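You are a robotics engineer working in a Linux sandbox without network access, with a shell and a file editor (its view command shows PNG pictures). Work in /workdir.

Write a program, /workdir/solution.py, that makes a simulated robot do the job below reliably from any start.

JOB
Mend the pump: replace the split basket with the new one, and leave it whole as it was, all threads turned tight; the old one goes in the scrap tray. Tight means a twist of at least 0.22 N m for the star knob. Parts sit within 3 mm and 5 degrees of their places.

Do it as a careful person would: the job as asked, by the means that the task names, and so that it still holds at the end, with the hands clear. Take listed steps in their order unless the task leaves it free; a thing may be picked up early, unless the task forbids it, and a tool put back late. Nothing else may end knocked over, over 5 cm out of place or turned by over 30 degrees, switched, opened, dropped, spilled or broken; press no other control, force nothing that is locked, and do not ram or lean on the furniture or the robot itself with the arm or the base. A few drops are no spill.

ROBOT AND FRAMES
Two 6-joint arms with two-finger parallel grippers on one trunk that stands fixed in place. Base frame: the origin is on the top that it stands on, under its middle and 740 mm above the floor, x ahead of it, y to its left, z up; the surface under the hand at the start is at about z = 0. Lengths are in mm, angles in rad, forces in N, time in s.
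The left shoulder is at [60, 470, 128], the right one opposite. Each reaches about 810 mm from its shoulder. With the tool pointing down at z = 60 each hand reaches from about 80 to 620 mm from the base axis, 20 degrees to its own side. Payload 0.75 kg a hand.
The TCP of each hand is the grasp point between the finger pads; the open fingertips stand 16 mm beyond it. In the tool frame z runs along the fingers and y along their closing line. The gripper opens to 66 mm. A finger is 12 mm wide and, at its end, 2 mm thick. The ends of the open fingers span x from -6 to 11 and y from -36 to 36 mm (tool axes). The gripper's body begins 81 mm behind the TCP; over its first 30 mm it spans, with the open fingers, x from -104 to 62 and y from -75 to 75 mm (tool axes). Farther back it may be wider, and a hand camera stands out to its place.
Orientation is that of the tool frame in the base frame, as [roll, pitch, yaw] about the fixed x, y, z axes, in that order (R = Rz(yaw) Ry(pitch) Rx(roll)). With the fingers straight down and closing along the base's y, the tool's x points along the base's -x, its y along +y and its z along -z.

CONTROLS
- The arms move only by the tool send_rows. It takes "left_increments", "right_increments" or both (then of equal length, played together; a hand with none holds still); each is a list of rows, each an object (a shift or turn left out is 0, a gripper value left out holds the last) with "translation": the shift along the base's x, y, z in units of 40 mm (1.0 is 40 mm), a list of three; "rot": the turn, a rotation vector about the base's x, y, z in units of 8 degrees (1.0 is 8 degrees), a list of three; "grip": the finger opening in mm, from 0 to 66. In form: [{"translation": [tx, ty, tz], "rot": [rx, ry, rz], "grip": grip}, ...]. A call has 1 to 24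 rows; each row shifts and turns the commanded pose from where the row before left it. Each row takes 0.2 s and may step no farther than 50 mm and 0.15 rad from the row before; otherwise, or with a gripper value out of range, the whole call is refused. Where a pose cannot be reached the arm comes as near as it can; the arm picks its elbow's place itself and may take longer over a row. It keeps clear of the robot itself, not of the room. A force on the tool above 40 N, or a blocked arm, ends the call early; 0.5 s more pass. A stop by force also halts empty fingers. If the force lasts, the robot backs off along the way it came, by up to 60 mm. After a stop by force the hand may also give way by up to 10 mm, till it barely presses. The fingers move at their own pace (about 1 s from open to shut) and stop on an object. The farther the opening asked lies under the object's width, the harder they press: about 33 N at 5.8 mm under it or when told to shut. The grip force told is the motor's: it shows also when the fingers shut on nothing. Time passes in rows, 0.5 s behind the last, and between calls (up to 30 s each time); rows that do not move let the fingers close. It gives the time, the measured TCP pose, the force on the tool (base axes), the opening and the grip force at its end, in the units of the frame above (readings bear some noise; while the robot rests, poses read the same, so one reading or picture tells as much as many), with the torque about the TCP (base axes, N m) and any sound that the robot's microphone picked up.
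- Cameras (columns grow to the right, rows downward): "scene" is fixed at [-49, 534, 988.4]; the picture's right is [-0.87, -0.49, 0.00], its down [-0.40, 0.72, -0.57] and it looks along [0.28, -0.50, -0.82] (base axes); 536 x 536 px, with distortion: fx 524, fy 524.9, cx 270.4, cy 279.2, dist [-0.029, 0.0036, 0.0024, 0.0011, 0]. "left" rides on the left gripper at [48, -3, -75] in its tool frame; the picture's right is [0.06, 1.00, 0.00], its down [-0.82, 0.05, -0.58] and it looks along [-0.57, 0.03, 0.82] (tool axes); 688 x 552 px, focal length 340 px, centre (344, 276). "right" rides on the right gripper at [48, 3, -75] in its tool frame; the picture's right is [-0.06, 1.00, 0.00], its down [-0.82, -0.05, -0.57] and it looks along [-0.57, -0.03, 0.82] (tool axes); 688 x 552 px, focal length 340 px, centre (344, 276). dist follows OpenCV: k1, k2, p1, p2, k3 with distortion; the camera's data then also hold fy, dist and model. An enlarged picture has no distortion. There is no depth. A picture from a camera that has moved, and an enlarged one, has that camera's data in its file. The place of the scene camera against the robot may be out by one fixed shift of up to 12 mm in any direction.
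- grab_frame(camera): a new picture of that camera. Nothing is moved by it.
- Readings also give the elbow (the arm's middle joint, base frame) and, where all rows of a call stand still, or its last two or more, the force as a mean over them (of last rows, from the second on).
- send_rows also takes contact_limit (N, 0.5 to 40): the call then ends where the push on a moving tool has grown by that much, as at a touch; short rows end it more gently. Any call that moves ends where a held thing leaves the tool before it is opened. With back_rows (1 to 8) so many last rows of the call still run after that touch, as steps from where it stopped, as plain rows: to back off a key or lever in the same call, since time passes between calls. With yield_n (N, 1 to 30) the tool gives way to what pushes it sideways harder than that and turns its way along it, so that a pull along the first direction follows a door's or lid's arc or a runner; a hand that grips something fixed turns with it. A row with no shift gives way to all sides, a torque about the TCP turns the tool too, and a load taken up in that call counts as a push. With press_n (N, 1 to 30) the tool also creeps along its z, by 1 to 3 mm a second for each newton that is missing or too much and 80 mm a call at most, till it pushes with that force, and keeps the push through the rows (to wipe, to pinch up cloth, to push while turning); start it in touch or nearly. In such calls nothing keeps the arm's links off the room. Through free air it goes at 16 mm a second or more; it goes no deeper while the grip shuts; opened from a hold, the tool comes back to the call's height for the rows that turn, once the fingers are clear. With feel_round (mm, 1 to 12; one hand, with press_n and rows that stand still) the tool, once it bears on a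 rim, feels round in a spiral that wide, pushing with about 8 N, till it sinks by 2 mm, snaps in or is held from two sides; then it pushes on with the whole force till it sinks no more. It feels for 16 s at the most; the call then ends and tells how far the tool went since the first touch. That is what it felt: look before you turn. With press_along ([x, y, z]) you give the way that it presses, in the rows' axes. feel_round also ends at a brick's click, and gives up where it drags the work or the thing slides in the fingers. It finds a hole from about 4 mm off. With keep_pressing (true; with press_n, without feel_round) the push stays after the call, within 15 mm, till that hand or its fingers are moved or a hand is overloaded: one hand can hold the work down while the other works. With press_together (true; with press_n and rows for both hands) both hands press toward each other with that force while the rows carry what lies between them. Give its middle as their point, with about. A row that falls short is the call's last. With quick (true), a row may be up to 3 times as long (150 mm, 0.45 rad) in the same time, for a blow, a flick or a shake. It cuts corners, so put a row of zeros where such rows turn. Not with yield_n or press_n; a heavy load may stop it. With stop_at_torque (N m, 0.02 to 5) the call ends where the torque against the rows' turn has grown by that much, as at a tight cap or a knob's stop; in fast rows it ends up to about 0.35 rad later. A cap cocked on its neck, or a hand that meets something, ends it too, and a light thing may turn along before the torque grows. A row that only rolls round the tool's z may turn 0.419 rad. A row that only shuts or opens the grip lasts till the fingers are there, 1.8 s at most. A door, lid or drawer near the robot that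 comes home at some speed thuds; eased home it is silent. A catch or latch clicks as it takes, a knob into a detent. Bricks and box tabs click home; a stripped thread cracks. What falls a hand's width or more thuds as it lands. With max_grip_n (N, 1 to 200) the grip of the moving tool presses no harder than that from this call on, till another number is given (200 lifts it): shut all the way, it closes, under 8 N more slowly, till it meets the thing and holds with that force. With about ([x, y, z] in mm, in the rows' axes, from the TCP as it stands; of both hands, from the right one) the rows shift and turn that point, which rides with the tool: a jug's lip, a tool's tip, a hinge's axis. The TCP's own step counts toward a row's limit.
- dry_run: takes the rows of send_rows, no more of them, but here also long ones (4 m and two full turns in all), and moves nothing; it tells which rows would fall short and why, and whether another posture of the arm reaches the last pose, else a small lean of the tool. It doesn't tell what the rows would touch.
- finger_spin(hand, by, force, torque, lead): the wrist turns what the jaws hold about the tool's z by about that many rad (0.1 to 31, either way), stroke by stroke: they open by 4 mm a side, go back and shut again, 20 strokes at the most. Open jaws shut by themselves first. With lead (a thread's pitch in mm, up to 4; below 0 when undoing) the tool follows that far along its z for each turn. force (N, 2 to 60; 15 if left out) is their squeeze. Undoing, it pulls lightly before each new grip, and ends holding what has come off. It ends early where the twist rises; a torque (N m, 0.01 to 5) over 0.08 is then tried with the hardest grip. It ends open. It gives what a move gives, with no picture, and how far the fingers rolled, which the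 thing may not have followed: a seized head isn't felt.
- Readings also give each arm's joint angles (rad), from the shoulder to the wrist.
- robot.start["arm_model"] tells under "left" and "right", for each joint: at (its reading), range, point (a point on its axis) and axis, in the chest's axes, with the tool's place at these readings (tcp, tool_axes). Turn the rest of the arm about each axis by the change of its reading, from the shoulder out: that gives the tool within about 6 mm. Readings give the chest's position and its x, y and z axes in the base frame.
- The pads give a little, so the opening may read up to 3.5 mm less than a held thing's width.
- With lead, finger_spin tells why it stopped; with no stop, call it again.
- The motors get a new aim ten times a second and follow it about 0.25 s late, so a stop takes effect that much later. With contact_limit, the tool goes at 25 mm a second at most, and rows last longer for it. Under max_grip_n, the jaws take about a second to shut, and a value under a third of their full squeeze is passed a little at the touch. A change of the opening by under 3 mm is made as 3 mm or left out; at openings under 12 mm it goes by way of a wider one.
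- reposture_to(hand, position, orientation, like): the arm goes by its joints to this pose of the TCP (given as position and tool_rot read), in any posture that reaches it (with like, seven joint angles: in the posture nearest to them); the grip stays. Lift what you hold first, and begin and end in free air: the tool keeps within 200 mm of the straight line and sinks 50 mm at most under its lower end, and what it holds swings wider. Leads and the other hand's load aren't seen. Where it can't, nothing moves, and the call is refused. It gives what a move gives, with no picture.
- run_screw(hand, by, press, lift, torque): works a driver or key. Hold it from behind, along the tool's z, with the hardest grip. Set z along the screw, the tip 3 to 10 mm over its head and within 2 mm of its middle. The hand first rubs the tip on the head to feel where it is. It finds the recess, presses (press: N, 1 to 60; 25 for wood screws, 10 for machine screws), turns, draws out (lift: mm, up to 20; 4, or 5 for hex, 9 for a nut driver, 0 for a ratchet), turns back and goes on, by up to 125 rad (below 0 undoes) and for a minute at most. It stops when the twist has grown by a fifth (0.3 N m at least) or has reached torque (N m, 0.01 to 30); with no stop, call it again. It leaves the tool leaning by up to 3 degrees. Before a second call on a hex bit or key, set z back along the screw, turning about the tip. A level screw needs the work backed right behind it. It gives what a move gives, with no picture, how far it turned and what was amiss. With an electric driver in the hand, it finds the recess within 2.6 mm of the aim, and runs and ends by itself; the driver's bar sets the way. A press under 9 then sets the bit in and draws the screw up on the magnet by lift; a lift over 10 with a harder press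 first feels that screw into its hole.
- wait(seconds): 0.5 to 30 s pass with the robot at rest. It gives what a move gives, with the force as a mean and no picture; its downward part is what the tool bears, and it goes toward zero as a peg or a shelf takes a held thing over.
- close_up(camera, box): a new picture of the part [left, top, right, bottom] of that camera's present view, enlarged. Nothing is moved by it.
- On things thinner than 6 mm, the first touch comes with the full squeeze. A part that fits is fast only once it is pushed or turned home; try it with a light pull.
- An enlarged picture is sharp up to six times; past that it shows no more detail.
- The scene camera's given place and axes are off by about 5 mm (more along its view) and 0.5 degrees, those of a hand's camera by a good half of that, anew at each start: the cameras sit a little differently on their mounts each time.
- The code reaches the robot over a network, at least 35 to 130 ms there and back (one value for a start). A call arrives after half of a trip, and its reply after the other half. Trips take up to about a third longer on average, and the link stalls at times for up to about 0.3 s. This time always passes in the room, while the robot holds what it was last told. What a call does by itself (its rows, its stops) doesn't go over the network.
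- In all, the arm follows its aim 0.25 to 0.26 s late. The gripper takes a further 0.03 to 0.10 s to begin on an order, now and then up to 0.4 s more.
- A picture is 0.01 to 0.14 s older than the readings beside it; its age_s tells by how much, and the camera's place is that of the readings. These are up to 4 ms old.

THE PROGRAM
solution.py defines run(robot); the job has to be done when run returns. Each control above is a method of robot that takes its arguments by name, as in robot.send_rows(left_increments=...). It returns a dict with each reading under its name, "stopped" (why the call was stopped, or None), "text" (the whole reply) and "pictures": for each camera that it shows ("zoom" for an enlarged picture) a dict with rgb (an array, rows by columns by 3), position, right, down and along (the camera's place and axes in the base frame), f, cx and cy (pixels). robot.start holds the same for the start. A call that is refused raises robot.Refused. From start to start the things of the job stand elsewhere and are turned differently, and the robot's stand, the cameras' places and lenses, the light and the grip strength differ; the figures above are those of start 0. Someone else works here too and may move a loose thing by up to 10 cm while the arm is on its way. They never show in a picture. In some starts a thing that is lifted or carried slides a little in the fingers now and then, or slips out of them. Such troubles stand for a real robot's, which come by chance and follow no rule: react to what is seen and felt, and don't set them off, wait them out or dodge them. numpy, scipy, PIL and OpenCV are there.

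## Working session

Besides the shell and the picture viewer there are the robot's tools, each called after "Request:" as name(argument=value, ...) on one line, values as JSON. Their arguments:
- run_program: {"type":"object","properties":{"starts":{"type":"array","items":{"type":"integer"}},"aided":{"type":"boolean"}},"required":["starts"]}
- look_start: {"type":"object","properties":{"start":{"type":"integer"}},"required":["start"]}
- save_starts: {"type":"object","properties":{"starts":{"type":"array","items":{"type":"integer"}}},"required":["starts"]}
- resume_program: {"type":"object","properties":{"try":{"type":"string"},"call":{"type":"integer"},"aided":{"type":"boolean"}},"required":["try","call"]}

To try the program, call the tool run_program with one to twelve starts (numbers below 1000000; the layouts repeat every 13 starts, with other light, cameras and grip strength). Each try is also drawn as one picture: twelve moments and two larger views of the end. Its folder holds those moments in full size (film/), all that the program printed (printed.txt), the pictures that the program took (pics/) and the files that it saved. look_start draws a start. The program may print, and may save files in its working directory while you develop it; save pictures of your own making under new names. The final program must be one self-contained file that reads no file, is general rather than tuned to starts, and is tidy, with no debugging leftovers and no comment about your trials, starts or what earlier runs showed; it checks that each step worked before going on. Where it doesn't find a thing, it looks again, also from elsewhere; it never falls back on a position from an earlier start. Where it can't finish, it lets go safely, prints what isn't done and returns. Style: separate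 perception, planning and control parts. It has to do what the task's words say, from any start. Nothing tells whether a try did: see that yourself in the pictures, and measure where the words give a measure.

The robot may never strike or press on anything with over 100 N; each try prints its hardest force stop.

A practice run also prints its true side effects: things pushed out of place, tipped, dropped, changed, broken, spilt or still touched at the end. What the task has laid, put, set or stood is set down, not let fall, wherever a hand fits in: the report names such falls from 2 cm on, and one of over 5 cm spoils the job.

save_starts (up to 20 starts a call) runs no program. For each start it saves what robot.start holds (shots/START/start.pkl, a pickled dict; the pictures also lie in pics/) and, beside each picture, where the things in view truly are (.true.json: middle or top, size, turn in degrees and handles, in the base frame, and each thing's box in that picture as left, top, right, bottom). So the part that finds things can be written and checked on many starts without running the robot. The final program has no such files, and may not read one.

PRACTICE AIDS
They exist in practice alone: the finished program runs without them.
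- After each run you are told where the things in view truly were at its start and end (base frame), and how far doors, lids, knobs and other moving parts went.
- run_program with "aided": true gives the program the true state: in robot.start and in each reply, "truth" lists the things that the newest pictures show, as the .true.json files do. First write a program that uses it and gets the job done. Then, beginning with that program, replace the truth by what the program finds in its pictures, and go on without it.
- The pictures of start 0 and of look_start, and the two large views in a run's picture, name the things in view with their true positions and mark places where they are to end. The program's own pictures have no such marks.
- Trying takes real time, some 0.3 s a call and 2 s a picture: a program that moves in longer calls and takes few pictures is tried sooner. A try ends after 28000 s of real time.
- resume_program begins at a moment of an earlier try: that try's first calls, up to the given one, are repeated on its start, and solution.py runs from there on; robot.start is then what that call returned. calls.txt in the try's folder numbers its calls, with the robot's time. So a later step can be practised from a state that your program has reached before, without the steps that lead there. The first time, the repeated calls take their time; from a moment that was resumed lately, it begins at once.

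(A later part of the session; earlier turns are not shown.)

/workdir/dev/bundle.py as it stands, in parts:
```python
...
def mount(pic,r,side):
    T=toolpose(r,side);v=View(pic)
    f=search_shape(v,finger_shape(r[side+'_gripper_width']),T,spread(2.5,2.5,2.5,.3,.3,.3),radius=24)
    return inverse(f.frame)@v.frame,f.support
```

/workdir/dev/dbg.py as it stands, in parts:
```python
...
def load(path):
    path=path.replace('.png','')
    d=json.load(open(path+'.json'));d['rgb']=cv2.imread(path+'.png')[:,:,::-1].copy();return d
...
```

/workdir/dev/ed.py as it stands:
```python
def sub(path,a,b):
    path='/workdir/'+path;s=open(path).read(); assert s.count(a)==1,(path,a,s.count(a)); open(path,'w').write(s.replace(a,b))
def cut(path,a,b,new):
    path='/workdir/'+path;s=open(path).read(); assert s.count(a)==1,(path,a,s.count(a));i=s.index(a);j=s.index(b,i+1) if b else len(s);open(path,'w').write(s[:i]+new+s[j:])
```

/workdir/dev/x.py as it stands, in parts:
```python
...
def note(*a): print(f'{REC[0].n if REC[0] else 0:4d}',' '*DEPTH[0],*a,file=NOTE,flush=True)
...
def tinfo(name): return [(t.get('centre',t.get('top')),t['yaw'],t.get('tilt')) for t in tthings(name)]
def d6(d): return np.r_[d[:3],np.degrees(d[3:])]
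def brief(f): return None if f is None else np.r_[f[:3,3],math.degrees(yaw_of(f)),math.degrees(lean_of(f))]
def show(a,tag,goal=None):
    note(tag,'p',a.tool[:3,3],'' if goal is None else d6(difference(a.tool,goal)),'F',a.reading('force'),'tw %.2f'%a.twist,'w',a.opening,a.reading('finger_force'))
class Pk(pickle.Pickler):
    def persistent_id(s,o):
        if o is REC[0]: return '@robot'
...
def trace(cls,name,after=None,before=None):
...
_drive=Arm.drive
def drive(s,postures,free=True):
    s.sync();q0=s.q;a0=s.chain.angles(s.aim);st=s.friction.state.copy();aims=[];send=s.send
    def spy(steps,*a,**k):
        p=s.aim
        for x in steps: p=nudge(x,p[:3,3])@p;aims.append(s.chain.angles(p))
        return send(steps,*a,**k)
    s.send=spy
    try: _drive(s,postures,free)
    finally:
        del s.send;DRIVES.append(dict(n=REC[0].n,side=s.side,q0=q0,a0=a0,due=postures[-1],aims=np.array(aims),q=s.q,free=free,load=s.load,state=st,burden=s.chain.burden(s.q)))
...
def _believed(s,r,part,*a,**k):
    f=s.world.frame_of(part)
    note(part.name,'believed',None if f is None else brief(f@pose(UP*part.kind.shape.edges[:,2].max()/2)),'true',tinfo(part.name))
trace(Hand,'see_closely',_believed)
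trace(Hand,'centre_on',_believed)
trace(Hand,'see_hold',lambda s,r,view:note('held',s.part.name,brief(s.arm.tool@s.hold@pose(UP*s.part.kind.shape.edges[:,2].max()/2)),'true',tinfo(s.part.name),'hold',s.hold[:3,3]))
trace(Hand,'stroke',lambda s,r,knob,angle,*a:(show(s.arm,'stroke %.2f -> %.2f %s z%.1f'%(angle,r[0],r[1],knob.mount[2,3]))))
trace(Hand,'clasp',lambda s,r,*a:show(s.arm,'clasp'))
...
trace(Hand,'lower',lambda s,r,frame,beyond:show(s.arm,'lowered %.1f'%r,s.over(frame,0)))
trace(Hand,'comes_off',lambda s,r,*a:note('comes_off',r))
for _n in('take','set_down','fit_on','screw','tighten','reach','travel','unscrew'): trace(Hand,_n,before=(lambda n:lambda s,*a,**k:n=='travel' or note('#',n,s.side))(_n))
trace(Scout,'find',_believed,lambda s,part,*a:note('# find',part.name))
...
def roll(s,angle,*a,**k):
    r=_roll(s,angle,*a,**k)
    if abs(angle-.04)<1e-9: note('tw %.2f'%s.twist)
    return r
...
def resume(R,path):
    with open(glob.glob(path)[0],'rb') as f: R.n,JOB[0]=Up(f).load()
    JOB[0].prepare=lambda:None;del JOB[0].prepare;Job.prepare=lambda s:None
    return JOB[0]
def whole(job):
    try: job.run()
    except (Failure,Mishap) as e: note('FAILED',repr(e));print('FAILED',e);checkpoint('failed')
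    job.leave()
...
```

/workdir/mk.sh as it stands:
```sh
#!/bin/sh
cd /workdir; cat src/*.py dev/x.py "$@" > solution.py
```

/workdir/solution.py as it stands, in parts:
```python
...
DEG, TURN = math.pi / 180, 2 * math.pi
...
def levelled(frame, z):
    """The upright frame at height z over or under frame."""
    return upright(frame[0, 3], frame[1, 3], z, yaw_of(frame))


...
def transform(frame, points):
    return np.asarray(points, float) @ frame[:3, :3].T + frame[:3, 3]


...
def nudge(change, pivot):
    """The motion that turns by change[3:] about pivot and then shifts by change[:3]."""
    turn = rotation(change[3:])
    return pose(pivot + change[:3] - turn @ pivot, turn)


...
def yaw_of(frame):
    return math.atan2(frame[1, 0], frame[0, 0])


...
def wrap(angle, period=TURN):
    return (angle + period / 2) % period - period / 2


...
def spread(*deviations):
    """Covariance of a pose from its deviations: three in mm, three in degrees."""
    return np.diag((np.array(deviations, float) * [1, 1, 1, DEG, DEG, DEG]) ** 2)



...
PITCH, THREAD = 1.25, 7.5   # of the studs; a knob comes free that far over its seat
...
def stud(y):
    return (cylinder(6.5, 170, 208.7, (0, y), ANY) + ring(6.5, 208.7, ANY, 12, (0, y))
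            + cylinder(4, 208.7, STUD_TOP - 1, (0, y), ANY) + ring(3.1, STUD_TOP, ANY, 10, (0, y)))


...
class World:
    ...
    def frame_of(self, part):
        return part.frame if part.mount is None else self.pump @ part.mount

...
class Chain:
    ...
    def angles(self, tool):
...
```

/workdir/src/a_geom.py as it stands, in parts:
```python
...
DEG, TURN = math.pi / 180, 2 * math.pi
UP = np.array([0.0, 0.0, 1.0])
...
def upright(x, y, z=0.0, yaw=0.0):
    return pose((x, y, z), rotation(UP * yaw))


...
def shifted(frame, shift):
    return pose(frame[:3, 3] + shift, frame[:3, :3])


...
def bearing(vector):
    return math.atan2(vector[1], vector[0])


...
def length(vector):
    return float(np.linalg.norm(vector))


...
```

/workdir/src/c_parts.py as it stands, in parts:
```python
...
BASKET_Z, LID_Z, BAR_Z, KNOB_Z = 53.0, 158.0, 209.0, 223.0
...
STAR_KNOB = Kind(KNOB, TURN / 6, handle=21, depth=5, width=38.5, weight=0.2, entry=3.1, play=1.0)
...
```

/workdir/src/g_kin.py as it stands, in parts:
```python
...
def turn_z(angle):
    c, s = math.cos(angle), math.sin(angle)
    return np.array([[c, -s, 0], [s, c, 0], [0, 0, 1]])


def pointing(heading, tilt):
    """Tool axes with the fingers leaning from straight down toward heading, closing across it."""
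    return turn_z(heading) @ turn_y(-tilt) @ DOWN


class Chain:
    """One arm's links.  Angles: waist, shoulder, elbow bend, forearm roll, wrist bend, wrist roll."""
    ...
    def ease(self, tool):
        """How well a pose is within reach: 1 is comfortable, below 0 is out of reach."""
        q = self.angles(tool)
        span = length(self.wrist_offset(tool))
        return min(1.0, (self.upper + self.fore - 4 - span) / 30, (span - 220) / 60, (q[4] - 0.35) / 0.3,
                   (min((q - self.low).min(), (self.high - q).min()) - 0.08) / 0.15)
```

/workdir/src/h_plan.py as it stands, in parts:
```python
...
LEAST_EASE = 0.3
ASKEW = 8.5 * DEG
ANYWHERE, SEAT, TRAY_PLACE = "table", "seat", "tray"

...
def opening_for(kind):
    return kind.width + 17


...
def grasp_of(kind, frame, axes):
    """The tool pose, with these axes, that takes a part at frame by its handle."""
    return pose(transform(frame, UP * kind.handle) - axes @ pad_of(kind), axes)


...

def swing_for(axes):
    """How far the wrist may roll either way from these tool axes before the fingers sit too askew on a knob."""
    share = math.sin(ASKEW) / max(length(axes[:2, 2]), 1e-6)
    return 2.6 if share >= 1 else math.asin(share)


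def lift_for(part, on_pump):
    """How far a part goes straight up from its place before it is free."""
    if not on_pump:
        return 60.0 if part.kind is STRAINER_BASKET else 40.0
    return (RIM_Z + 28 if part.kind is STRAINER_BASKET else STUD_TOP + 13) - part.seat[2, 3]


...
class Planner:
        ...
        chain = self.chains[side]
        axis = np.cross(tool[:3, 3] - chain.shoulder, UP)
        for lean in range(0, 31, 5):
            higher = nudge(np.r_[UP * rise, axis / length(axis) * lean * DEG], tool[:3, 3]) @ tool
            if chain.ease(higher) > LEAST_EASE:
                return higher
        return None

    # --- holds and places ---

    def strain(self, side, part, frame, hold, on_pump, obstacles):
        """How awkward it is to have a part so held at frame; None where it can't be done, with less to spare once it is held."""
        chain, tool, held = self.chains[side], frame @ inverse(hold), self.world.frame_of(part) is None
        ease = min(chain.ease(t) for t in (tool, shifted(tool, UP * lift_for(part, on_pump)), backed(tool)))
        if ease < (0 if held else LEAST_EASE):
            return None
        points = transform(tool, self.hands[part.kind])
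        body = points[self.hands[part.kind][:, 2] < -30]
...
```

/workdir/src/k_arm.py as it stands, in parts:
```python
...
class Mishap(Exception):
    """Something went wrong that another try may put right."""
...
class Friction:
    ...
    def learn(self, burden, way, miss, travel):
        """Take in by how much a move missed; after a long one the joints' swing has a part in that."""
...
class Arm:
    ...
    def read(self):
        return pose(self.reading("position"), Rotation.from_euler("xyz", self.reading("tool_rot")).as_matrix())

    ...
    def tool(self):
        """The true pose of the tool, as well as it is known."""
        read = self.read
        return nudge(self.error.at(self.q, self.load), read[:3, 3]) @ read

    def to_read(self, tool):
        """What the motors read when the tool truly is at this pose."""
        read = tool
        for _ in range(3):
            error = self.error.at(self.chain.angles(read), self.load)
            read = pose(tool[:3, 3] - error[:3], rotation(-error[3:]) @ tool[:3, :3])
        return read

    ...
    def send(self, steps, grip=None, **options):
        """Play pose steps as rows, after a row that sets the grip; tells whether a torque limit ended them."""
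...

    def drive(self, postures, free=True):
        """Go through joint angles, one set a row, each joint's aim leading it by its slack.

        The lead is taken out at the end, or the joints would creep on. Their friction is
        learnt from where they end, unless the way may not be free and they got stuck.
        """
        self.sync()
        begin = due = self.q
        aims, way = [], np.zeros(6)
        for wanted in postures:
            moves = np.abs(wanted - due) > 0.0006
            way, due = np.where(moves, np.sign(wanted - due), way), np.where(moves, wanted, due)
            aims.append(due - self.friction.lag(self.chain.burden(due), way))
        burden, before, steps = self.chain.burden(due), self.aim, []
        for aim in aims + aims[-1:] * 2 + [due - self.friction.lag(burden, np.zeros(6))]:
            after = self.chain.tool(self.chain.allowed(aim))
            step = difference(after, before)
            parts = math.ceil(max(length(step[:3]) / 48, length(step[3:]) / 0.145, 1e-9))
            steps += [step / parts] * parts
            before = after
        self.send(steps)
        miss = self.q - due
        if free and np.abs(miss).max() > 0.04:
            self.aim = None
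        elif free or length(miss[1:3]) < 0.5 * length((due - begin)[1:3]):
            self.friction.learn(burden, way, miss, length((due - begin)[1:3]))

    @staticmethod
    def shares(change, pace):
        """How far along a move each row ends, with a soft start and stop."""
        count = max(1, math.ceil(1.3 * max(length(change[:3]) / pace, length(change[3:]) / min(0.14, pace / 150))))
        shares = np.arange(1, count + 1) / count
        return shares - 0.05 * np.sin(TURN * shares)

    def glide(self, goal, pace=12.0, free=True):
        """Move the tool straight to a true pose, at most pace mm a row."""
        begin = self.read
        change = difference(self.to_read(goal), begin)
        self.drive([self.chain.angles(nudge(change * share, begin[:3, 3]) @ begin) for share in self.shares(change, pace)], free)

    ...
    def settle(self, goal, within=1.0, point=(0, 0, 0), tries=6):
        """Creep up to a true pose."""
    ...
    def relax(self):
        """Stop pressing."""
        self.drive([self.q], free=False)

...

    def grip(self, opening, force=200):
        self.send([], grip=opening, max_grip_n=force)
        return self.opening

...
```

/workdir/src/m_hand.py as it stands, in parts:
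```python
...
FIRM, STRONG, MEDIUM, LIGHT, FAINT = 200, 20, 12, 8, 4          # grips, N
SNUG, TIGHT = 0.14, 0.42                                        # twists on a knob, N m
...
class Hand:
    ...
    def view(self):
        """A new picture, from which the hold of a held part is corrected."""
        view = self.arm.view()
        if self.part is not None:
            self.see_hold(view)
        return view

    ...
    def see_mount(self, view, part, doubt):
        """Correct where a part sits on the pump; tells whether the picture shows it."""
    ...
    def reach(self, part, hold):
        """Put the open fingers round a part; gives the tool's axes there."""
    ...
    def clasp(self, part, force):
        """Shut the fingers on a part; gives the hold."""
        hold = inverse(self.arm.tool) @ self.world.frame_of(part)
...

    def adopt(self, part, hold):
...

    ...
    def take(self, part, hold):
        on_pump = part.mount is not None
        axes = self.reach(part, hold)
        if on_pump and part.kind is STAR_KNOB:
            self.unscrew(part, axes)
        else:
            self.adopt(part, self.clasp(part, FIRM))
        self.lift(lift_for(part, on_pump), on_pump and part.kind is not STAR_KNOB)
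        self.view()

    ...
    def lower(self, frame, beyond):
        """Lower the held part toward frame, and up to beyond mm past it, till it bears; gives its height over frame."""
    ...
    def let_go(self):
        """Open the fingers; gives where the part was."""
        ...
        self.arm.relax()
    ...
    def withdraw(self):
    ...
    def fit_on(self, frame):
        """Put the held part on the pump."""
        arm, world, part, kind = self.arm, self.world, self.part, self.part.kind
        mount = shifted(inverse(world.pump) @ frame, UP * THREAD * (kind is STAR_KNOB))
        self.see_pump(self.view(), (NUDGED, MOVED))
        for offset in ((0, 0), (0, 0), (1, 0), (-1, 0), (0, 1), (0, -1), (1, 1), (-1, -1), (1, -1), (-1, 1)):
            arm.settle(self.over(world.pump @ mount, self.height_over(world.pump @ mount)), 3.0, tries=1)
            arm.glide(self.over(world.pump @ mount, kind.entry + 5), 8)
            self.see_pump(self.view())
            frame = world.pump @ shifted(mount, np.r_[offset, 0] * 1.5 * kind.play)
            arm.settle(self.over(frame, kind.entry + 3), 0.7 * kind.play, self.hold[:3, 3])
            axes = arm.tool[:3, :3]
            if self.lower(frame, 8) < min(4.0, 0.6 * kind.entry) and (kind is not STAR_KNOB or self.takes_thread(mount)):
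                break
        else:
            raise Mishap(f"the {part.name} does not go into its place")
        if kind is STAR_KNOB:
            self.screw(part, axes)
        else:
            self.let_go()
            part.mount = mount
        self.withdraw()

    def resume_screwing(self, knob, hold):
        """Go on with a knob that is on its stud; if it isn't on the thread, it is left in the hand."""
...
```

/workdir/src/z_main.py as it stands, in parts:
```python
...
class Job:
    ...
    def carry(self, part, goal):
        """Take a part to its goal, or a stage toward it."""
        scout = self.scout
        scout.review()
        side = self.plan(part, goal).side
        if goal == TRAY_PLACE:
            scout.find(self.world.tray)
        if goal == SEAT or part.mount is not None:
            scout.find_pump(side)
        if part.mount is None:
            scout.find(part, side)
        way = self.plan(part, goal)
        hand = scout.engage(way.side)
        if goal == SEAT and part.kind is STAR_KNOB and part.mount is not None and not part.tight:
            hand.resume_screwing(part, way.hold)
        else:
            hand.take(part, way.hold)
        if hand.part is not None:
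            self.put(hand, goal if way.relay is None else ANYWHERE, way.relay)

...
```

```bash
cd /workdir && cat dev/env.py dev/ed.py dev/plansim.py | head -90; cat > /tmp/t1.py <<'EOF'
import sys; sys.path.insert(0,'/workdir/dev')
from env import *
import pickle
st=pickle.load(open('/workdir/shots/0/start.pkl','rb'))
ch={s:Chain(st,s) for s in('left','right')}
print(ch['left'].low,ch['left'].high,ch['left'].upper,ch['left'].fore,ch['left'].hand)
L={0:(255,-8,-102),1:(183,100,-92),2:(388,-84,-146),3:(209,-38,-98),4:(226,-46,-82),5:(184,-24,-85),6:(265,-30,-85),7:(222,-66,-39),8:(261,3,-90),9:(184,86,-88),10:(204,-83,-63),11:(302,102,135),12:(170,132,-83)}
for k,(x,y,a) in L.items():
  for sy in(84,-84):
    f=upright(x,y,0,a*DEG)@upright(0,sy,KNOB_Z)
    s=min(ch,key=lambda s:length(f[:3,3]-ch[s].shoulder));c=ch[s];h=bearing(f[:3,3]-c.shoulder)
    out=[]
    for tilt in range(0,31,2):
      ax=pointing(h,tilt*DEG)
      e0=min(c.ease(grasp_of(STAR_KNOB,shifted(f,UP*z),ax)) for z in(0,24,36))
      sw=0
      for t in range(5,91,5):
        if min(c.ease(grasp_of(STAR_KNOB,shifted(f,UP*7.5),turn_z(u*t*DEG)@ax)) for u in(1,-1))>0.2: sw=t
        else: break
      if e0>-0.2: out.append(f'{tilt}:{e0:.1f}/{sw}')
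    if not out[0].startswith('0:1.0'): print(k,s,round(length((f[:3,3]-c.shoulder)[:2])),' '.join(out[:8]))
EOF
python /tmp/t1.py
```

```text
import glob
for _f in sorted(glob.glob('/workdir/src/*.py'))+['/workdir/dev/dbg.py','/workdir/dev/bundle.py']:
    exec(compile(open(_f).read(),_f,'exec'))
def sub(path,a,b):
    path='/workdir/'+path;s=open(path).read(); assert s.count(a)==1,(path,a,s.count(a)); open(path,'w').write(s.replace(a,b))
def cut(path,a,b,new):
    path='/workdir/'+path;s=open(path).read(); assert s.count(a)==1,(path,a,s.count(a));i=s.index(a);j=s.index(b,i+1) if b else len(s);open(path,'w').write(s[:i]+new+s[j:])
exec(open('/workdir/dev/env.py').read())
import time,sys
def setup(s):
    st=pickle.load(open(f'/workdir/shots/{s}/start.pkl','rb'));W=World();W.pump=truth(s,'strainer lid');W.new.frame=truth(s,'new basket');W.tray.frame=truth(s,'scrap tray')
    v=View(st['pictures']['scene']);f=search_shape(v,W.pump_shape(),W.pump,spread(15,15,.1,.01,.01,.01),radius=21);v.frame=W.pump@inverse(f.frame)@v.frame
    W.table.observe(v,W.things(),W.things()+ROBOT);return W,Planner(W,{k:Chain(st,k) for k in('left','right')})
def sim(s,pre=None,WP=None):
    W,P=WP or setup(s);out=[];t0=time.time()
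    if pre: pre(W)
    L=[t for t in truth(s) if t['name']=='leaflet'];leaf=Shape()
    for t in L: leaf=joined(box((-210,-96+z*.72,z),(210,97,z+20)) for z in range(0,260,20)).placed(upright(*t['centre'][:2],0,t['yaw']*DEG))
    worst=1e3;out.append(str(P.keep_berths([W.lid,W.bar]+W.knobs)))
    for part,goal in [(k,ANYWHERE) for k in W.knobs+[W.bar,W.lid]]+[(W.old,TRAY_PLACE)]+[(k,SEAT) for k in [W.new,W.lid,W.bar]+W.knobs]:
        for leg in range(3):
            c=P.carry(part,goal)
            if c is None: out.append(part.name+' NONE');return out
            src=W.frame_of(part);on=part.mount is not None
            dst=c.relay if c.relay is not None else P.places(c.side,part,c.hold,goal)[0][1];to=goal==SEAT and c.relay is None
            part.mount=part.frame=None
            a,b=shifted(src@inverse(c.hold),UP*lift_for(part,on)),shifted(dst@inverse(c.hold),UP*lift_for(part,to))
            pts=np.vstack([P.hands[part.kind],transform(c.hold,part.kind.shape.skin())])
            r=P.route(c.side,a,b,pts,W.things()+ROBOT);ch=P.chains[c.side]
            if r:
                Q=[ch.angles(x) for x in [src@inverse(c.hold),a]+r+[dst@inverse(c.hold)]]
                worst=min([worst]+[leaf.gap(transform(ch.tool(q),pts)).min() for u,w in zip(Q,Q[1:]) for q in np.linspace(u,w,8)])
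            if to: part.mount=inverse(W.pump)@dst
            else: part.frame=dst
            out.append(f"{part.name.split()[-1][:3]}:{c.side[0]}{math.degrees(math.acos(min(1,-c.hold[2,2]))):.0f}c{c.cost:.0f}"+(f"@{dst[0,3]:.0f},{dst[1,3]:.0f}" if not to and goal!=TRAY_PLACE else '')+('R' if c.relay is not None else '')+f"/{len(r) if r else 'X'}")
            if c.relay is None:break
    return out+[f'leaf{worst:.0f}',f'{time.time()-t0:.0f}s']
if __name__=='__main__':
    for s in map(int,sys.argv[1:]): print(s,' '.join(sim(s)),flush=True)
[-3.05 -1.62 -0.16 -3.05 -1.83 -3.05] [3.05 1.42 2.91 3.05 2.2  3.05] 305.8949329426691 300.0055499486635 199.70565840756746
0 right 524 10:-0.0/40 12:0.2/50 14:0.4/60 16:0.6/60 18:0.8/65 20:1.0/70 22:1.0/70 24:1.0/70
0 left 474 0:0.3/90 2:0.5/90 4:0.7/90 6:0.9/90 8:1.0/90 10:1.0/90 12:1.0/90 14:1.0/90
2 right 491 2:0.0/90 4:0.2/90 6:0.4/90 8:0.6/90 10:0.8/90 12:1.0/90 14:1.0/90 16:1.0/90
2 right 535 12:-0.1/30 14:0.1/40 16:0.3/50 18:0.5/55 20:0.8/60 22:1.0/60 24:1.0/65 26:1.0/65
3 right 480 0:0.1/90 2:0.3/90 4:0.5/90 6:0.7/90 8:0.9/90 10:1.0/90 12:1.0/90 14:1.0/90
3 right 449 0:0.9/90 2:1.0/90 4:1.0/90 6:1.0/90 8:1.0/90 10:1.0/90 12:1.0/90 14:1.0/90
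4 right 502 4:-0.1/70 6:0.1/75 8:0.3/80 10:0.5/80 12:0.8/80 14:1.0/85 16:1.0/85 18:1.0/85
5 right 499 4:0.0/80 6:0.2/85 8:0.4/85 10:0.6/85 12:0.8/85 14:1.0/85 16:1.0/90 18:1.0/90
6 right 532 12:-0.1/35 14:0.2/45 16:0.4/55 18:0.6/55 20:0.8/60 22:1.0/65 24:1.0/65 26:1.0/70
6 right 450 0:0.9/90 2:1.0/90 4:1.0/90 6:1.0/90 8:1.0/90 10:1.0/90 12:1.0/90 14:1.0/90
7 right 516 8:-0.0/50 10:0.2/55 12:0.4/65 14:0.6/65 16:0.8/70 18:1.0/75 20:1.0/75 22:1.0/75
8 left 547 16:-0.0/35 18:0.2/40 20:0.5/50 22:0.7/50 24:0.9/55 26:1.0/60 28:1.0/60 30:1.0/65
8 left 481 0:0.1/90 2:0.3/90 4:0.5/90 6:0.7/90 8:0.9/90 10:1.0/90 12:1.0/90 14:1.0/90
10 right 478 0:0.2/90 2:0.4/90 4:0.6/90 6:0.8/90 8:1.0/90 10:1.0/90 12:1.0/90 14:1.0/90
11 left 465 0:0.5/90 2:0.7/90 4:0.9/90 6:1.0/90 8:1.0/90 10:1.0/90 12:1.0/90 14:1.0/90
```

```bash
cd /workdir && grep -A28 "# tighten" runs/021_start24/notes.txt | grep "tw \|tighten" | cut -c1-140 | awk '{printf "%s | ", $NF} END {print ""}'; grep -B3 "# tighten" runs/021_start24/notes.txt | cut -c1-160; python - <<'EOF'
import pickle,numpy as np
np.set_printoptions(precision=3,suppress=True,linewidth=200)
L=pickle.load(open('/workdir/runs/021_start24/log.pkl','rb'))
k=0
for n,name,a,r in L:
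    rows=a.get('left_increments') or a.get('right_increments')
    if rows and len(rows)==1 and 'rot' in rows[0] and abs(np.linalg.norm(rows[0]['rot'])*8*np.pi/180-0.04)<1e-3:
        s='left' if 'left_increments' in a else 'right'
        print(n,r[s+'_joint angles'][-1],r[s+'_torque'],r[s+'_force'])
        k+=1
        if k>16: break
EOF
```

```text
left | 0.1 | 0.43 | 0.62 | 0.0 | 0.0 | 0.0 | 0.0 | left | 0.0 | 0.23 | 0.27 | 0.24 | 0.33 | 0.32 | 0.35 | 0.36 | 0.40 | 0.38 | 0.39 | 0.39 | 0.47 | 0.49 | 0.1 | 0.0 | 
 430      settled p [245.   41.9 250.9] [-0.5  0.6  1.7  0.2 -0.3  0.2] F [-1.9, 3.9, -3.0] tw -0.04 w 55.1 0.1
 431           REPLY send_rows ['stopped in row 7 (left hand): the torque grew by the amount asked; the commanded pose is now the measured one']
 431      stroke 5.20 -> 1.70 True z223.0 p [246.1  41.1 251.8]  F [0.4, 0.1, 0.4] tw -0.38 w 38.3 11.1
 431      # tighten left
--
 500      settled p [363.4 163.3 250. ] [ 0.4 -0.6  0.8 -0.2 -0.  -0.1] F [0.7, -1.4, -0.5] tw 0.01 w 55.1 0.0
 501           REPLY send_rows ['stopped in row 6 (left hand): the torque grew by the amount asked; the commanded pose is now the measured one']
 501      stroke 5.20 -> 1.34 True z223.0 p [364.1 164.5 250.4]  F [1.0, 0.1, 2.5] tw -0.21 w 38.1 9.1
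 501      # tighten left
437 0.609 [-0.2, 0.06, 0.43] [-1.1, 1.1, 0.0]
438 0.579 [-0.33, 0.23, 0.62] [-0.4, -0.2, 0.2]
506 0.585 [-0.06, 0.27, 0.24] [1.2, -1.8, 2.2]
507 0.546 [-0.21, 0.28, 0.28] [2.3, -1.2, 6.0]
508 0.508 [-0.14, 0.2, 0.25] [-0.3, 0.9, 0.3]
509 0.468 [-0.34, 0.08, 0.33] [0.0, -0.6, 0.3]
510 0.428 [-0.35, 0.05, 0.32] [-0.9, 1.2, -1.2]
511 0.393 [-0.46, 0.12, 0.35] [-0.8, 0.2, -0.3]
512 0.356 [-0.41, 0.11, 0.36] [-1.6, 2.1, -0.6]
513 0.316 [-0.42, 0.13, 0.4] [-2.0, 1.8, -2.2]
514 0.278 [-0.23, 0.26, 0.39] [-0.7, 0.3, 1.0]
515 0.237 [-0.19, -0.07, 0.39] [-1.2, -1.6, -1.5]
516 0.202 [-0.29, 0.08, 0.39] [0.0, -0.2, -1.0]
517 0.161 [-0.32, 0.05, 0.47] [-1.3, -0.3, -1.3]
518 0.126 [-0.2, -0.02, 0.49] [-1.5, -0.3, -0.6]
```

```bash
cd /workdir && cp -r src /tmp/src_v21 && mkdir -p bak && cp -r src bak/src_021 && cat > /tmp/e.py <<'EOF'
import sys; sys.path.insert(0,'/workdir/dev')
from ed import *
# --- arm
sub('src/k_arm.py','''    def drive(self, postures, free=True):
        """Go through joint angles, one set a row, each joint's aim leading it by its slack.
''','''    def drive(self, postures, free=True, **options):
        """Go through joint angles, one set a row, each joint's aim leading it by its slack; like send.
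''')
sub('src/k_arm.py','''        self.send(steps)
        miss = self.q - due
''','''        if self.send(steps, **options):
            return True
        miss = self.q - due
''')
sub('src/k_arm.py','''            self.friction.learn(burden, way, miss, length((due - begin)[1:3]))

''','''            self.friction.learn(burden, way, miss, length((due - begin)[1:3]))
        return False

''')
sub('src/k_arm.py','''    def grip(self, opening, force=200):
''','''    def orbit(self, pivot, angle, press=0.0, **options):
        """Turn the tool, aiming press mm too low, clockwise about the vertical through pivot; like roll."""
        begin, change = shifted(self.tool, -UP * press), np.r_[0, 0, 0, -UP * angle]
        tools = [nudge(change * share, pivot) @ begin for share in self.shares(change, 21)]
        return self.drive([self.chain.angles(self.to_read(tool)) for tool in tools], False, **options)

    def grip(self, opening, force=200):
''')
# --- planner
sub('src/h_plan.py','ASKEW = 8.5 * DEG\n','LEAST_SWING = 50 * DEG\n')
cut('src/h_plan.py','def swing_for(axes):','def lift_for','''def hangs_straight(axes):
    return -axes[2, 2] > math.cos(3 * DEG)


''')
sub('src/h_plan.py','''    # --- holds and places ---
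''','''    def swing(self, side, frame, axes):
        """How far the tool can turn either way, from these axes, about a knob on its stud."""
        if hangs_straight(axes):
            return 2.6
        top = levelled(frame, KNOB_Z + THREAD)
        for turn in range(80, 0, -10):
            if all(self.chains[side].ease(grasp_of(STAR_KNOB, top, turn_z(s * turn * DEG) @ axes)) > 0.2 for s in (-1, 1)):
                return turn * DEG
        return 0.0

    # --- holds and places ---
''')
sub('src/h_plan.py','''            return None
        points = transform(tool, self.hands[part.kind])
''','''            return None
        if on_pump and part.kind is STAR_KNOB and not held and self.swing(side, frame, tool[:3, :3]) < LEAST_SWING:
            return None
        points = transform(tool, self.hands[part.kind])
''')
# --- hand
sub('src/m_hand.py','''            self.unscrew(part, axes)
''','''            Knobwork(self, part, axes).unscrew()
''')
cut('src/m_hand.py','''            axes = arm.tool[:3, :3]
            if self.lower(frame, 8)''',None,'''            if self.lower(frame, 8) < min(4.0, 0.6 * kind.entry):
                part.mount = mount
                if kind is not STAR_KNOB:
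                    self.let_go()
                    return self.withdraw()
                if Knobwork(self, part, arm.tool[:3, :3]).takes_thread():
                    return self.screw_home(part, True)
        raise Mishap(f"the {part.name} does not go into its place")

    def screw_home(self, knob, on_thread):
        """Screw down a knob that is on its stud; if it turns out not to be on the thread, it is left in the hand."""
        holds = self.planner.holds(self.side, knob, self.world.frame_of(knob), True)
        if not holds:
            raise Mishap("the star knob is out of reach")
        work = Knobwork(self, knob, self.reach(knob, holds[0][1]))
        if on_thread or not work.comes_off():
            work.screw()
            self.withdraw()


class Knobwork:
    """A hand at a knob on its stud.  Its turn counts clockwise from above, from the tool axes of the grasp."""

    def __init__(self, hand, knob, axes):
        self.hand, self.arm, self.world, self.knob, self.axes = hand, hand.arm, hand.world, knob, axes
        self.swing = hand.planner.swing(hand.side, self.world.frame_of(knob), axes)
        self.unseen = 0.0   # how far the knob has been turned since the last look at it

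    @property
    def turn(self):
        return wrap(bearing(self.axes[:, 1]) - bearing(self.arm.tool[:3, 1]))

    def grasp(self, turn):
        return grasp_of(STAR_KNOB, self.world.frame_of(self.knob), turn_z(-turn) @ self.axes)

    def spin(self, turn, press=0.0, **options):
        """Bring the hand round the knob's axis to a turn; tells whether a torque limit ended that."""
        if hangs_straight(self.axes):
            return self.arm.roll(turn - self.turn, **options)
        return self.arm.orbit(self.world.frame_of(self.knob)[:3, 3], turn - self.turn, press, **options)

    def look(self):
        """Correct the pump's place by the knob's, and the knob's height where the count of its turns is clearly wrong."""
        knob, before = self.knob, self.knob.mount
        if not self.hand.see_mount(self.hand.view(), knob, spread(1.5, 1.5, 2, 0.1, 0.1, 12)):
            raise Mishap("the star knob is not where it was")
        shift = self.world.pump[:3, :3] @ (knob.mount - before)[:3, 3]
        self.world.pump = shifted(self.world.pump, shift * (1, 1, 0))
        knob.mount = upright(*before[:2, 3], before[2, 3] + shift[2] * (abs(shift[2]) > 2.5), yaw_of(knob.mount))
        self.unseen = 0.0

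    def regrip(self, turn):
        """Let go and bring the open fingers round to a turn."""
        self.spin(turn, grip=opening_for(STAR_KNOB))
        if self.unseen > 1.5 * TURN:
            self.look()
        self.arm.settle(self.grasp(turn), 1.3, tries=2)

    def stroke(self, turn, force, limit, press=0.0):
        """Grip the knob and go to a turn, or till the twist has grown by limit; gives the angle and whether it has."""
        knob, before = self.knob, self.turn
        stiff = self.spin(turn, press, grip=0, max_grip_n=force, stop_at_torque=limit)
        if abs(self.arm.opening - STAR_KNOB.width) > 4.5:
            raise Mishap("the fingers missed the star knob")
        angle = self.turn - before
        height = np.clip(knob.mount[2, 3] - angle * PITCH / TURN, KNOB_Z, KNOB_Z + THREAD)
        knob.mount = levelled(knob.mount @ upright(0, 0, 0, -angle), height)
        self.unseen += abs(angle)
        return abs(angle), stiff

    def comes_off(self):
        """Draw the knob up with a grip too faint to lift the pump; tells whether it is still in the fingers then."""
        hand, arm, knob = self.hand, self.arm, self.knob
        start, hold = arm.tool, hand.clasp(knob, FAINT)
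        arm.glide(shifted(start, UP * 27), 5, free=False)
        if arm.tool[2, 3] > start[2, 3] + 21 and arm.opening > STAR_KNOB.width - 3:
            hand.adopt(knob, hold)
            arm.grip(0, FIRM)
            return True
        arm.grip(opening_for(STAR_KNOB))
        self.look()
        arm.settle(self.grasp(self.turn), 1.3, tries=2)
        return False

    def takes_thread(self):
        """Start the held knob, which is pressed on its stud, on the thread; where it doesn't take, it is held over it."""
        self.hand.part = None
        self.stroke(0.6, FIRM, TIGHT, 2.0)
        self.arm.relax()
        return not self.comes_off()

    def unscrew(self):
        """Turn the knob off its stud; ends holding it."""
        left = (KNOB_Z + THREAD - self.knob.mount[2, 3]) / PITCH * TURN + 0.8
        if left < 1.5 * TURN and self.comes_off():
            return
        turned = 0.0
        while turned < 2.5 * THREAD / PITCH * TURN:
            last = left <= 2 * self.swing
            self.regrip(min(left, self.swing) if last else self.swing)
            angle, stiff = self.stroke(0.0 if last else -self.swing, *((STRONG, 2.0) if turned < 2 else (LIGHT, TIGHT)))
            turned, left = turned + max(angle, 0.5), left - angle
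            if left < 0.3 or stiff:
                if self.comes_off():
                    return
                left = max(left, 1.3)
        raise Mishap("the star knob does not come off")

    def screw(self):
        """Turn the knob down its thread and tighten it."""
        turned = 0.0
        while turned < 1.6 * THREAD / PITCH * TURN:
            self.regrip(-self.swing)
            angle, stiff = self.stroke(self.swing, MEDIUM, SNUG)
            turned += max(angle, 0.5)
            if (stiff or self.arm.twist > SNUG) and self.tighten():
                self.knob.tight = True
                return
        raise Mishap("the star knob does not go tight")

    def tighten(self):
        """Turn the knob slowly, grip by grip, till it stands the twist that is due; gives up if it still runs freely."""
        arm = self.arm
        self.unseen = math.inf
        for _ in range(6):
            self.regrip(0.0)
            arm.grip(0, FIRM)
            twists = []
            while len(twists) < 8 and (len(twists) < 2 or min(twists[-2:]) < TIGHT):
                arm.roll(0.04)
                twists.append(arm.twist)
            if len(twists) <= 5:
                arm.grip(opening_for(STAR_KNOB))
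                return True
            if max(twists[-3:]) < SNUG:
                break
        return False
''')
sub('src/z_main.py','hand.resume_screwing(part, way.hold)','hand.screw_home(part, False)')
# harness
sub('dev/x.py',"trace(Hand,'centre_on',_believed)\n","trace(Knobwork,'look',lambda s,r:(_believed(s,r,s.knob),note('pump true',tinfo('pool pump'))))\n")
sub('dev/x.py',"trace(Hand,'stroke',lambda s,r,knob,angle,*a:(show(s.arm,'stroke %.2f -> %.2f %s z%.1f'%(angle,r[0],r[1],knob.mount[2,3]))))","trace(Knobwork,'stroke',lambda s,r,turn,*a:(show(s.arm,'stroke %.2f -> %.2f %s z%.1f'%(turn,r[0],r[1],s.knob.mount[2,3]),s.grasp(s.turn))))")
sub('dev/x.py',"trace(Hand,'comes_off',lambda s,r,*a:note('comes_off',r))","trace(Knobwork,'comes_off',lambda s,r,*a:show(s.arm,'comes_off %s'%r))\nfor _n in('screw','tighten','unscrew'): trace(Knobwork,_n,before=(lambda n:lambda s,*a,**k:note('#',n,'swing %.2f'%s.swing))(_n))")
sub('dev/x.py',"('take','set_down','fit_on','screw','tighten','reach','travel','unscrew')","('take','set_down','fit_on','reach','travel')")
EOF
python /tmp/e.py && cat > dev/r1.py <<'EOF'
def main(R):
    job=resume(R,'/workdir/runs/021_start21/ck/0514*');job.steps=job.steps[:1];whole(job)
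EOF
./mk.sh dev/r1.py && python -c "import ast;ast.parse(open('/workdir/solution.py').read())"; sed -n '/def fit_on/,/def screw_home/p' src/m_hand.py
```

```text
    def fit_on(self, frame):
        """Put the held part on the pump."""
        arm, world, part, kind = self.arm, self.world, self.part, self.part.kind
        mount = shifted(inverse(world.pump) @ frame, UP * THREAD * (kind is STAR_KNOB))
        self.see_pump(self.view(), (NUDGED, MOVED))
        for offset in ((0, 0), (0, 0), (1, 0), (-1, 0), (0, 1), (0, -1), (1, 1), (-1, -1), (1, -1), (-1, 1)):
            arm.settle(self.over(world.pump @ mount, self.height_over(world.pump @ mount)), 3.0, tries=1)
            arm.glide(self.over(world.pump @ mount, kind.entry + 5), 8)
            self.see_pump(self.view())
            frame = world.pump @ shifted(mount, np.r_[offset, 0] * 1.5 * kind.play)
            arm.settle(self.over(frame, kind.entry + 3), 0.7 * kind.play, self.hold[:3, 3])
            if self.lower(frame, 8) < min(4.0, 0.6 * kind.entry):
                part.mount = mount
                if kind is not STAR_KNOB:
                    self.let_go()
                    return self.withdraw()
                if Knobwork(self, part, arm.tool[:3, :3]).takes_thread():
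                    return self.screw_home(part, True)
        raise Mishap(f"the {part.name} does not go into its place")

    def screw_home(self, knob, on_thread):
```

Request:
resume_program(try="021_start21", call=514, aided=true)

```text
start 21: the program ran to its end; ended at 964 s after 30 calls; force stops 0; side effects: pump knob is still touched; picture: runs/022_start21/film.png
truly, at the start (base frame, mm): pool pump middle [261.0, -70.0, 117.0], turned -90.0 degrees; new basket middle [76.0, -212.0, 64.0], turned 17.0 degrees; strainer lid middle [261.0, 3.0, 184.0], turned -90.0 degrees; clamp bar middle [261.0, 3.0, 216.0], turned 0.0 degrees; star knob middle [177.0, 3.0, 237.0], turned -90.0 degrees; star knob middle [345.0, 3.0, 237.0], turned -90.0 degrees; split basket middle [261.0, 3.0, 117.0], turned -90.0 degrees; scrap tray top [250.0, 235.0, 4.0], turned -90.0 degrees; leaflet middle [463.0, 339.0, 133.0], turned -87.0 degrees; garden sliding door middle [417.0, 813.0, 394.0], slid to 1250.0 (shut 0.0, open 1250.0); scrap tray middle [250.0, 235.0, 18.0], turned -90.0 degrees
truly, at the end (base frame, mm): pool pump middle [262.0, -71.0, 117.0], turned -90.0 degrees; new basket middle [262.0, 3.0, 117.0], turned -90.0 degrees; strainer lid middle [261.0, 2.0, 184.0], turned -90.0 degrees; clamp bar middle [261.0, 2.0, 216.0], turned 0.0 degrees; star knob middle [-99.0, 134.0, 15.0], turned -45.0 degrees; star knob middle [346.0, 2.0, 245.0], turned 16.0 degrees; split basket middle [249.0, 234.0, 68.0], turned -51.0 degrees; scrap tray top [250.0, 235.0, 4.0], turned -90.0 degrees; scrap tray middle [250.0, 235.0, 18.0], turned -90.0 degrees; leaflet middle [463.0, 339.0, 133.0], turned -87.0 degrees
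truly, parts that move: garden sliding door slides from 0 (shut) to 1250 (open) mm: 1250 at the start, 1250 to 1250 on the way, 1250 at the end
EXC TypeError("drive() got an unexpected keyword argument 'grip'")
real 1027 steps left 1
```

```bash
cd /workdir && python - <<'EOF'
import sys; sys.path.insert(0,'/workdir/dev')
from ed import *
sub('dev/x.py','def drive(s,postures,free=True):','def drive(s,postures,free=True,**o):')
sub('dev/x.py','    try: _drive(s,postures,free)','    try: return _drive(s,postures,free,**o)')
EOF
./mk.sh dev/r1.py
```

```text
(no output)
```

Request:
resume_program(try="021_start21", call=514, aided=true)

```text
start 21: the program ran to its end; ended at 1062 s after 101 calls; force stops 0; side effects: none; picture: runs/023_start21/film.png
truly, at the start (base frame, mm): pool pump middle [261.0, -70.0, 117.0], turned -90.0 degrees; new basket middle [76.0, -212.0, 64.0], turned 17.0 degrees; strainer lid middle [261.0, 3.0, 184.0], turned -90.0 degrees; clamp bar middle [261.0, 3.0, 216.0], turned 0.0 degrees; star knob middle [177.0, 3.0, 237.0], turned -90.0 degrees; star knob middle [345.0, 3.0, 237.0], turned -90.0 degrees; split basket middle [261.0, 3.0, 117.0], turned -90.0 degrees; scrap tray top [250.0, 235.0, 4.0], turned -90.0 degrees; leaflet middle [463.0, 339.0, 133.0], turned -87.0 degrees; garden sliding door middle [417.0, 813.0, 394.0], slid to 1250.0 (shut 0.0, open 1250.0); scrap tray middle [250.0, 235.0, 18.0], turned -90.0 degrees
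truly, at the end (base frame, mm): pool pump middle [262.0, -71.0, 117.0], turned -90.0 degrees; new basket middle [262.0, 3.0, 117.0], turned -90.0 degrees; strainer lid middle [261.0, 2.0, 184.0], turned -91.0 degrees; clamp bar middle [261.0, 1.0, 216.0], turned 0.0 degrees; star knob middle [-99.0, 134.0, 15.0], turned -45.0 degrees; star knob middle [346.0, 2.0, 245.0], turned -14.0 degrees; split basket middle [249.0, 234.0, 68.0], turned -51.0 degrees; scrap tray top [250.0, 235.0, 4.0], turned -90.0 degrees; leaflet middle [463.0, 339.0, 133.0], turned -87.0 degrees; garden sliding door middle [417.0, 813.0, 394.0], slid to 1250.0 (shut 0.0, open 1250.0); scrap tray middle [250.0, 235.0, 18.0], turned -90.0 degrees
truly, parts that move: garden sliding door slides from 0 (shut) to 1250 (open) mm: 1250 at the start, 1250 to 1250 on the way, 1250 at the end
FAILED the star knob does not come to rest at its place
real 152 steps left 1
```

```bash
cd /workdir && grep -v "swept\|  ->" runs/023_start21/notes.txt | awk '$1>=540' | cut -c1-210 | head -60
```

```text
 540          REPLY send_rows ['stopped in row 10 (left hand): the held thing left the tool; the commanded pose is now the measured one']
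 540       !! Mishap send stopped in row 10 (left hand): the held thing left the tool; the commanded pose is now the measured one
 540   # EMPTY HAND
 543   # TRACK star knob
 543    # find pump
 546      match left (1.5, 0.5) 0.91/302 [ 0.5  0.4 -0.3  0.  -0.  -0.2] pic 9
 546    pump [257.5   3.5   0.  -90.5   0. ] true [([261.0, 2.0, 184.0], -91.0, 0)] [([262.0, -71.0, 117.0], -90.0, 0)]
 548      match left (1.5, 0.5) 0.83/185 [-0.2 -0.8 -0.  -0.1 -0.   0.1] pic 10
 548     fit part 0.91/89 [ 0.7 -0.6 -1.1  0.1  0.   0.3] pic 10
 548    on pump True
 548   star knob believed [342.    2.  242.7 -17.7   0.1] true [([-99.0, 134.0, 15.0], -45.0, 0), ([346.0, 2.0, 245.0], -18.0, 0)]
 549    plan left tilt 22 cost 47 None
 549    # find pump
 551      match left (1.5, 0.5) 0.93/328 [-0.3 -0.3  0.2 -0.1  0.  -0.1] pic 12
 551    pump [257.1   3.1   0.  -90.4   0. ] true [([261.0, 2.0, 184.0], -91.0, 0)] [([262.0, -71.0, 117.0], -90.0, 0)]
 551    plan left tilt 22 cost 47 None
 551    # reach left
 554       match left (1.5, 0.5) 0.89/228 [ 0.6  0.4  0.4  0.  -0.1  0.2] pic 13
 554      fit part 0.88/89 [-0.2  0.3  0.6 -0.  -0.1  0.2] pic 13
 554     star knob believed [341.9   2.4 243.3 -17.4   0.1] true [([-99.0, 134.0, 15.0], -45.0, 0), ([346.0, 2.0, 245.0], -18.0, 0)]
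 554     settled p [334.8  13.8 291.9] [-0.  -0.2  3.4 -0.6 -0.4  0. ] F [2.7, -3.0, 2.4] tw 0.02 w 56.1 0.0
 555     !! Mishap reach the fingers met something at the star knob
 555   # EMPTY HAND
 557   # TRACK star knob
 557    # find pump
 559      match left (1.5, 0.5) 0.92/300 [-0.   0.4 -0.1  0.   0.  -0. ] pic 14
 559    pump [257.5   3.5   0.  -90.4   0. ] true [([261.0, 2.0, 184.0], -91.0, 0)] [([262.0, -71.0, 117.0], -90.0, 0)]
 561      match left (1.5, 0.5) 0.85/186 [-0.1 -0.7 -0.  -0.   0.  -0. ] pic 15
 561     fit part 0.91/89 [-0.2 -0.6 -0.5 -0.8  0.9 -3.6] pic 15
 561    on pump True
 561   star knob believed [341.9   1.8 242.8 -21.    1.1] true [([-99.0, 134.0, 15.0], -45.0, 0), ([346.0, 2.0, 245.0], -18.0, 0)]
 562    plan left tilt 22 cost 47 None
 562    # find pump
 564      match left (1.5, 0.5) 0.95/328 [ 0.4  0.4  0.  -0.  -0.  -0. ] pic 17
 564    pump [257.6   3.4   0.  -90.4   0. ] true [([261.0, 2.0, 184.0], -91.0, 0)] [([262.0, -71.0, 117.0], -90.0, 0)]
 564    plan left tilt 22 cost 47 None
 564    # reach left
 567       match left (1.5, 0.5) 0.88/229 [-0.2 -0.1  0.   0.  -0.   0. ] pic 18
 567      fit part 0.88/89 [-0.   0.1  0.2  0.1 -0.1  2.7] pic 18
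 567     star knob believed [341.9   2.1 243.  -18.3   1. ] true [([-99.0, 134.0, 15.0], -45.0, 0), ([346.0, 2.0, 245.0], -18.0, 0)]
 568     settled p [335.   15.6 288.5] [ 0.1  0.1  1.  -0.1 -0.1  0.2] F [1.3, -1.2, 1.1] tw 0.01 w 56.1 0.2
 571     settled p [340.7   3.9 255.6] [-0.4  0.   0.4 -0.  -0.  -0. ] F [-3.0, 3.1, -4.3] tw -0.01 w 56.1 0.0
 572     clasp p [341.1   4.2 257.7]  F [-2.9, 5.2, -1.3] tw -0.05 w 38.7 4.4
 573         REPLY send_rows ['stopped in row 10 (left hand): the held thing left the tool; the commanded pose is now the measured one']
 573      !! Mishap send stopped in row 10 (left hand): the held thing left the tool; the commanded pose is now the measured one
 573   # EMPTY HAND
 576   # TRACK star knob
 576    # find pump
 578      match left (1.5, 0.5) 0.92/294 [ 0.3  0.3 -0.1  0.  -0.  -0. ] pic 19
 578    pump [257.6   3.5   0.  -90.4   0. ] true [([261.0, 2.0, 184.0], -91.0, 0)] [([262.0, -71.0, 117.0], -90.0, 0)]
 580      match left (1.5, 0.5) 0.85/183 [-0.3 -0.5  0.1 -0.   0.   0. ] pic 20
 580     fit part 0.92/88 [ 0.2  0.  -0.1  0.5 -0.5  3.9] pic 20
 580    on pump True
 580   star knob believed [342.    1.8 242.9 -14.4   0.4] true [([-99.0, 134.0, 15.0], -45.0, 0), ([346.0, 2.0, 245.0], -14.0, 0)]
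 581    plan left tilt 22 cost 47 None
 581    # find pump
 583      match left (1.5, 0.5) 0.94/327 [-0.3 -0.6  0.2 -0.1  0.  -0. ] pic 22
 583    pump [257.3   2.9   0.  -90.4   0. ] true [([261.0, 2.0, 184.0], -91.0, 0)] [([262.0, -71.0, 117.0], -90.0, 0)]
 583    plan left tilt 22 cost 47 None
 583    # reach left
```

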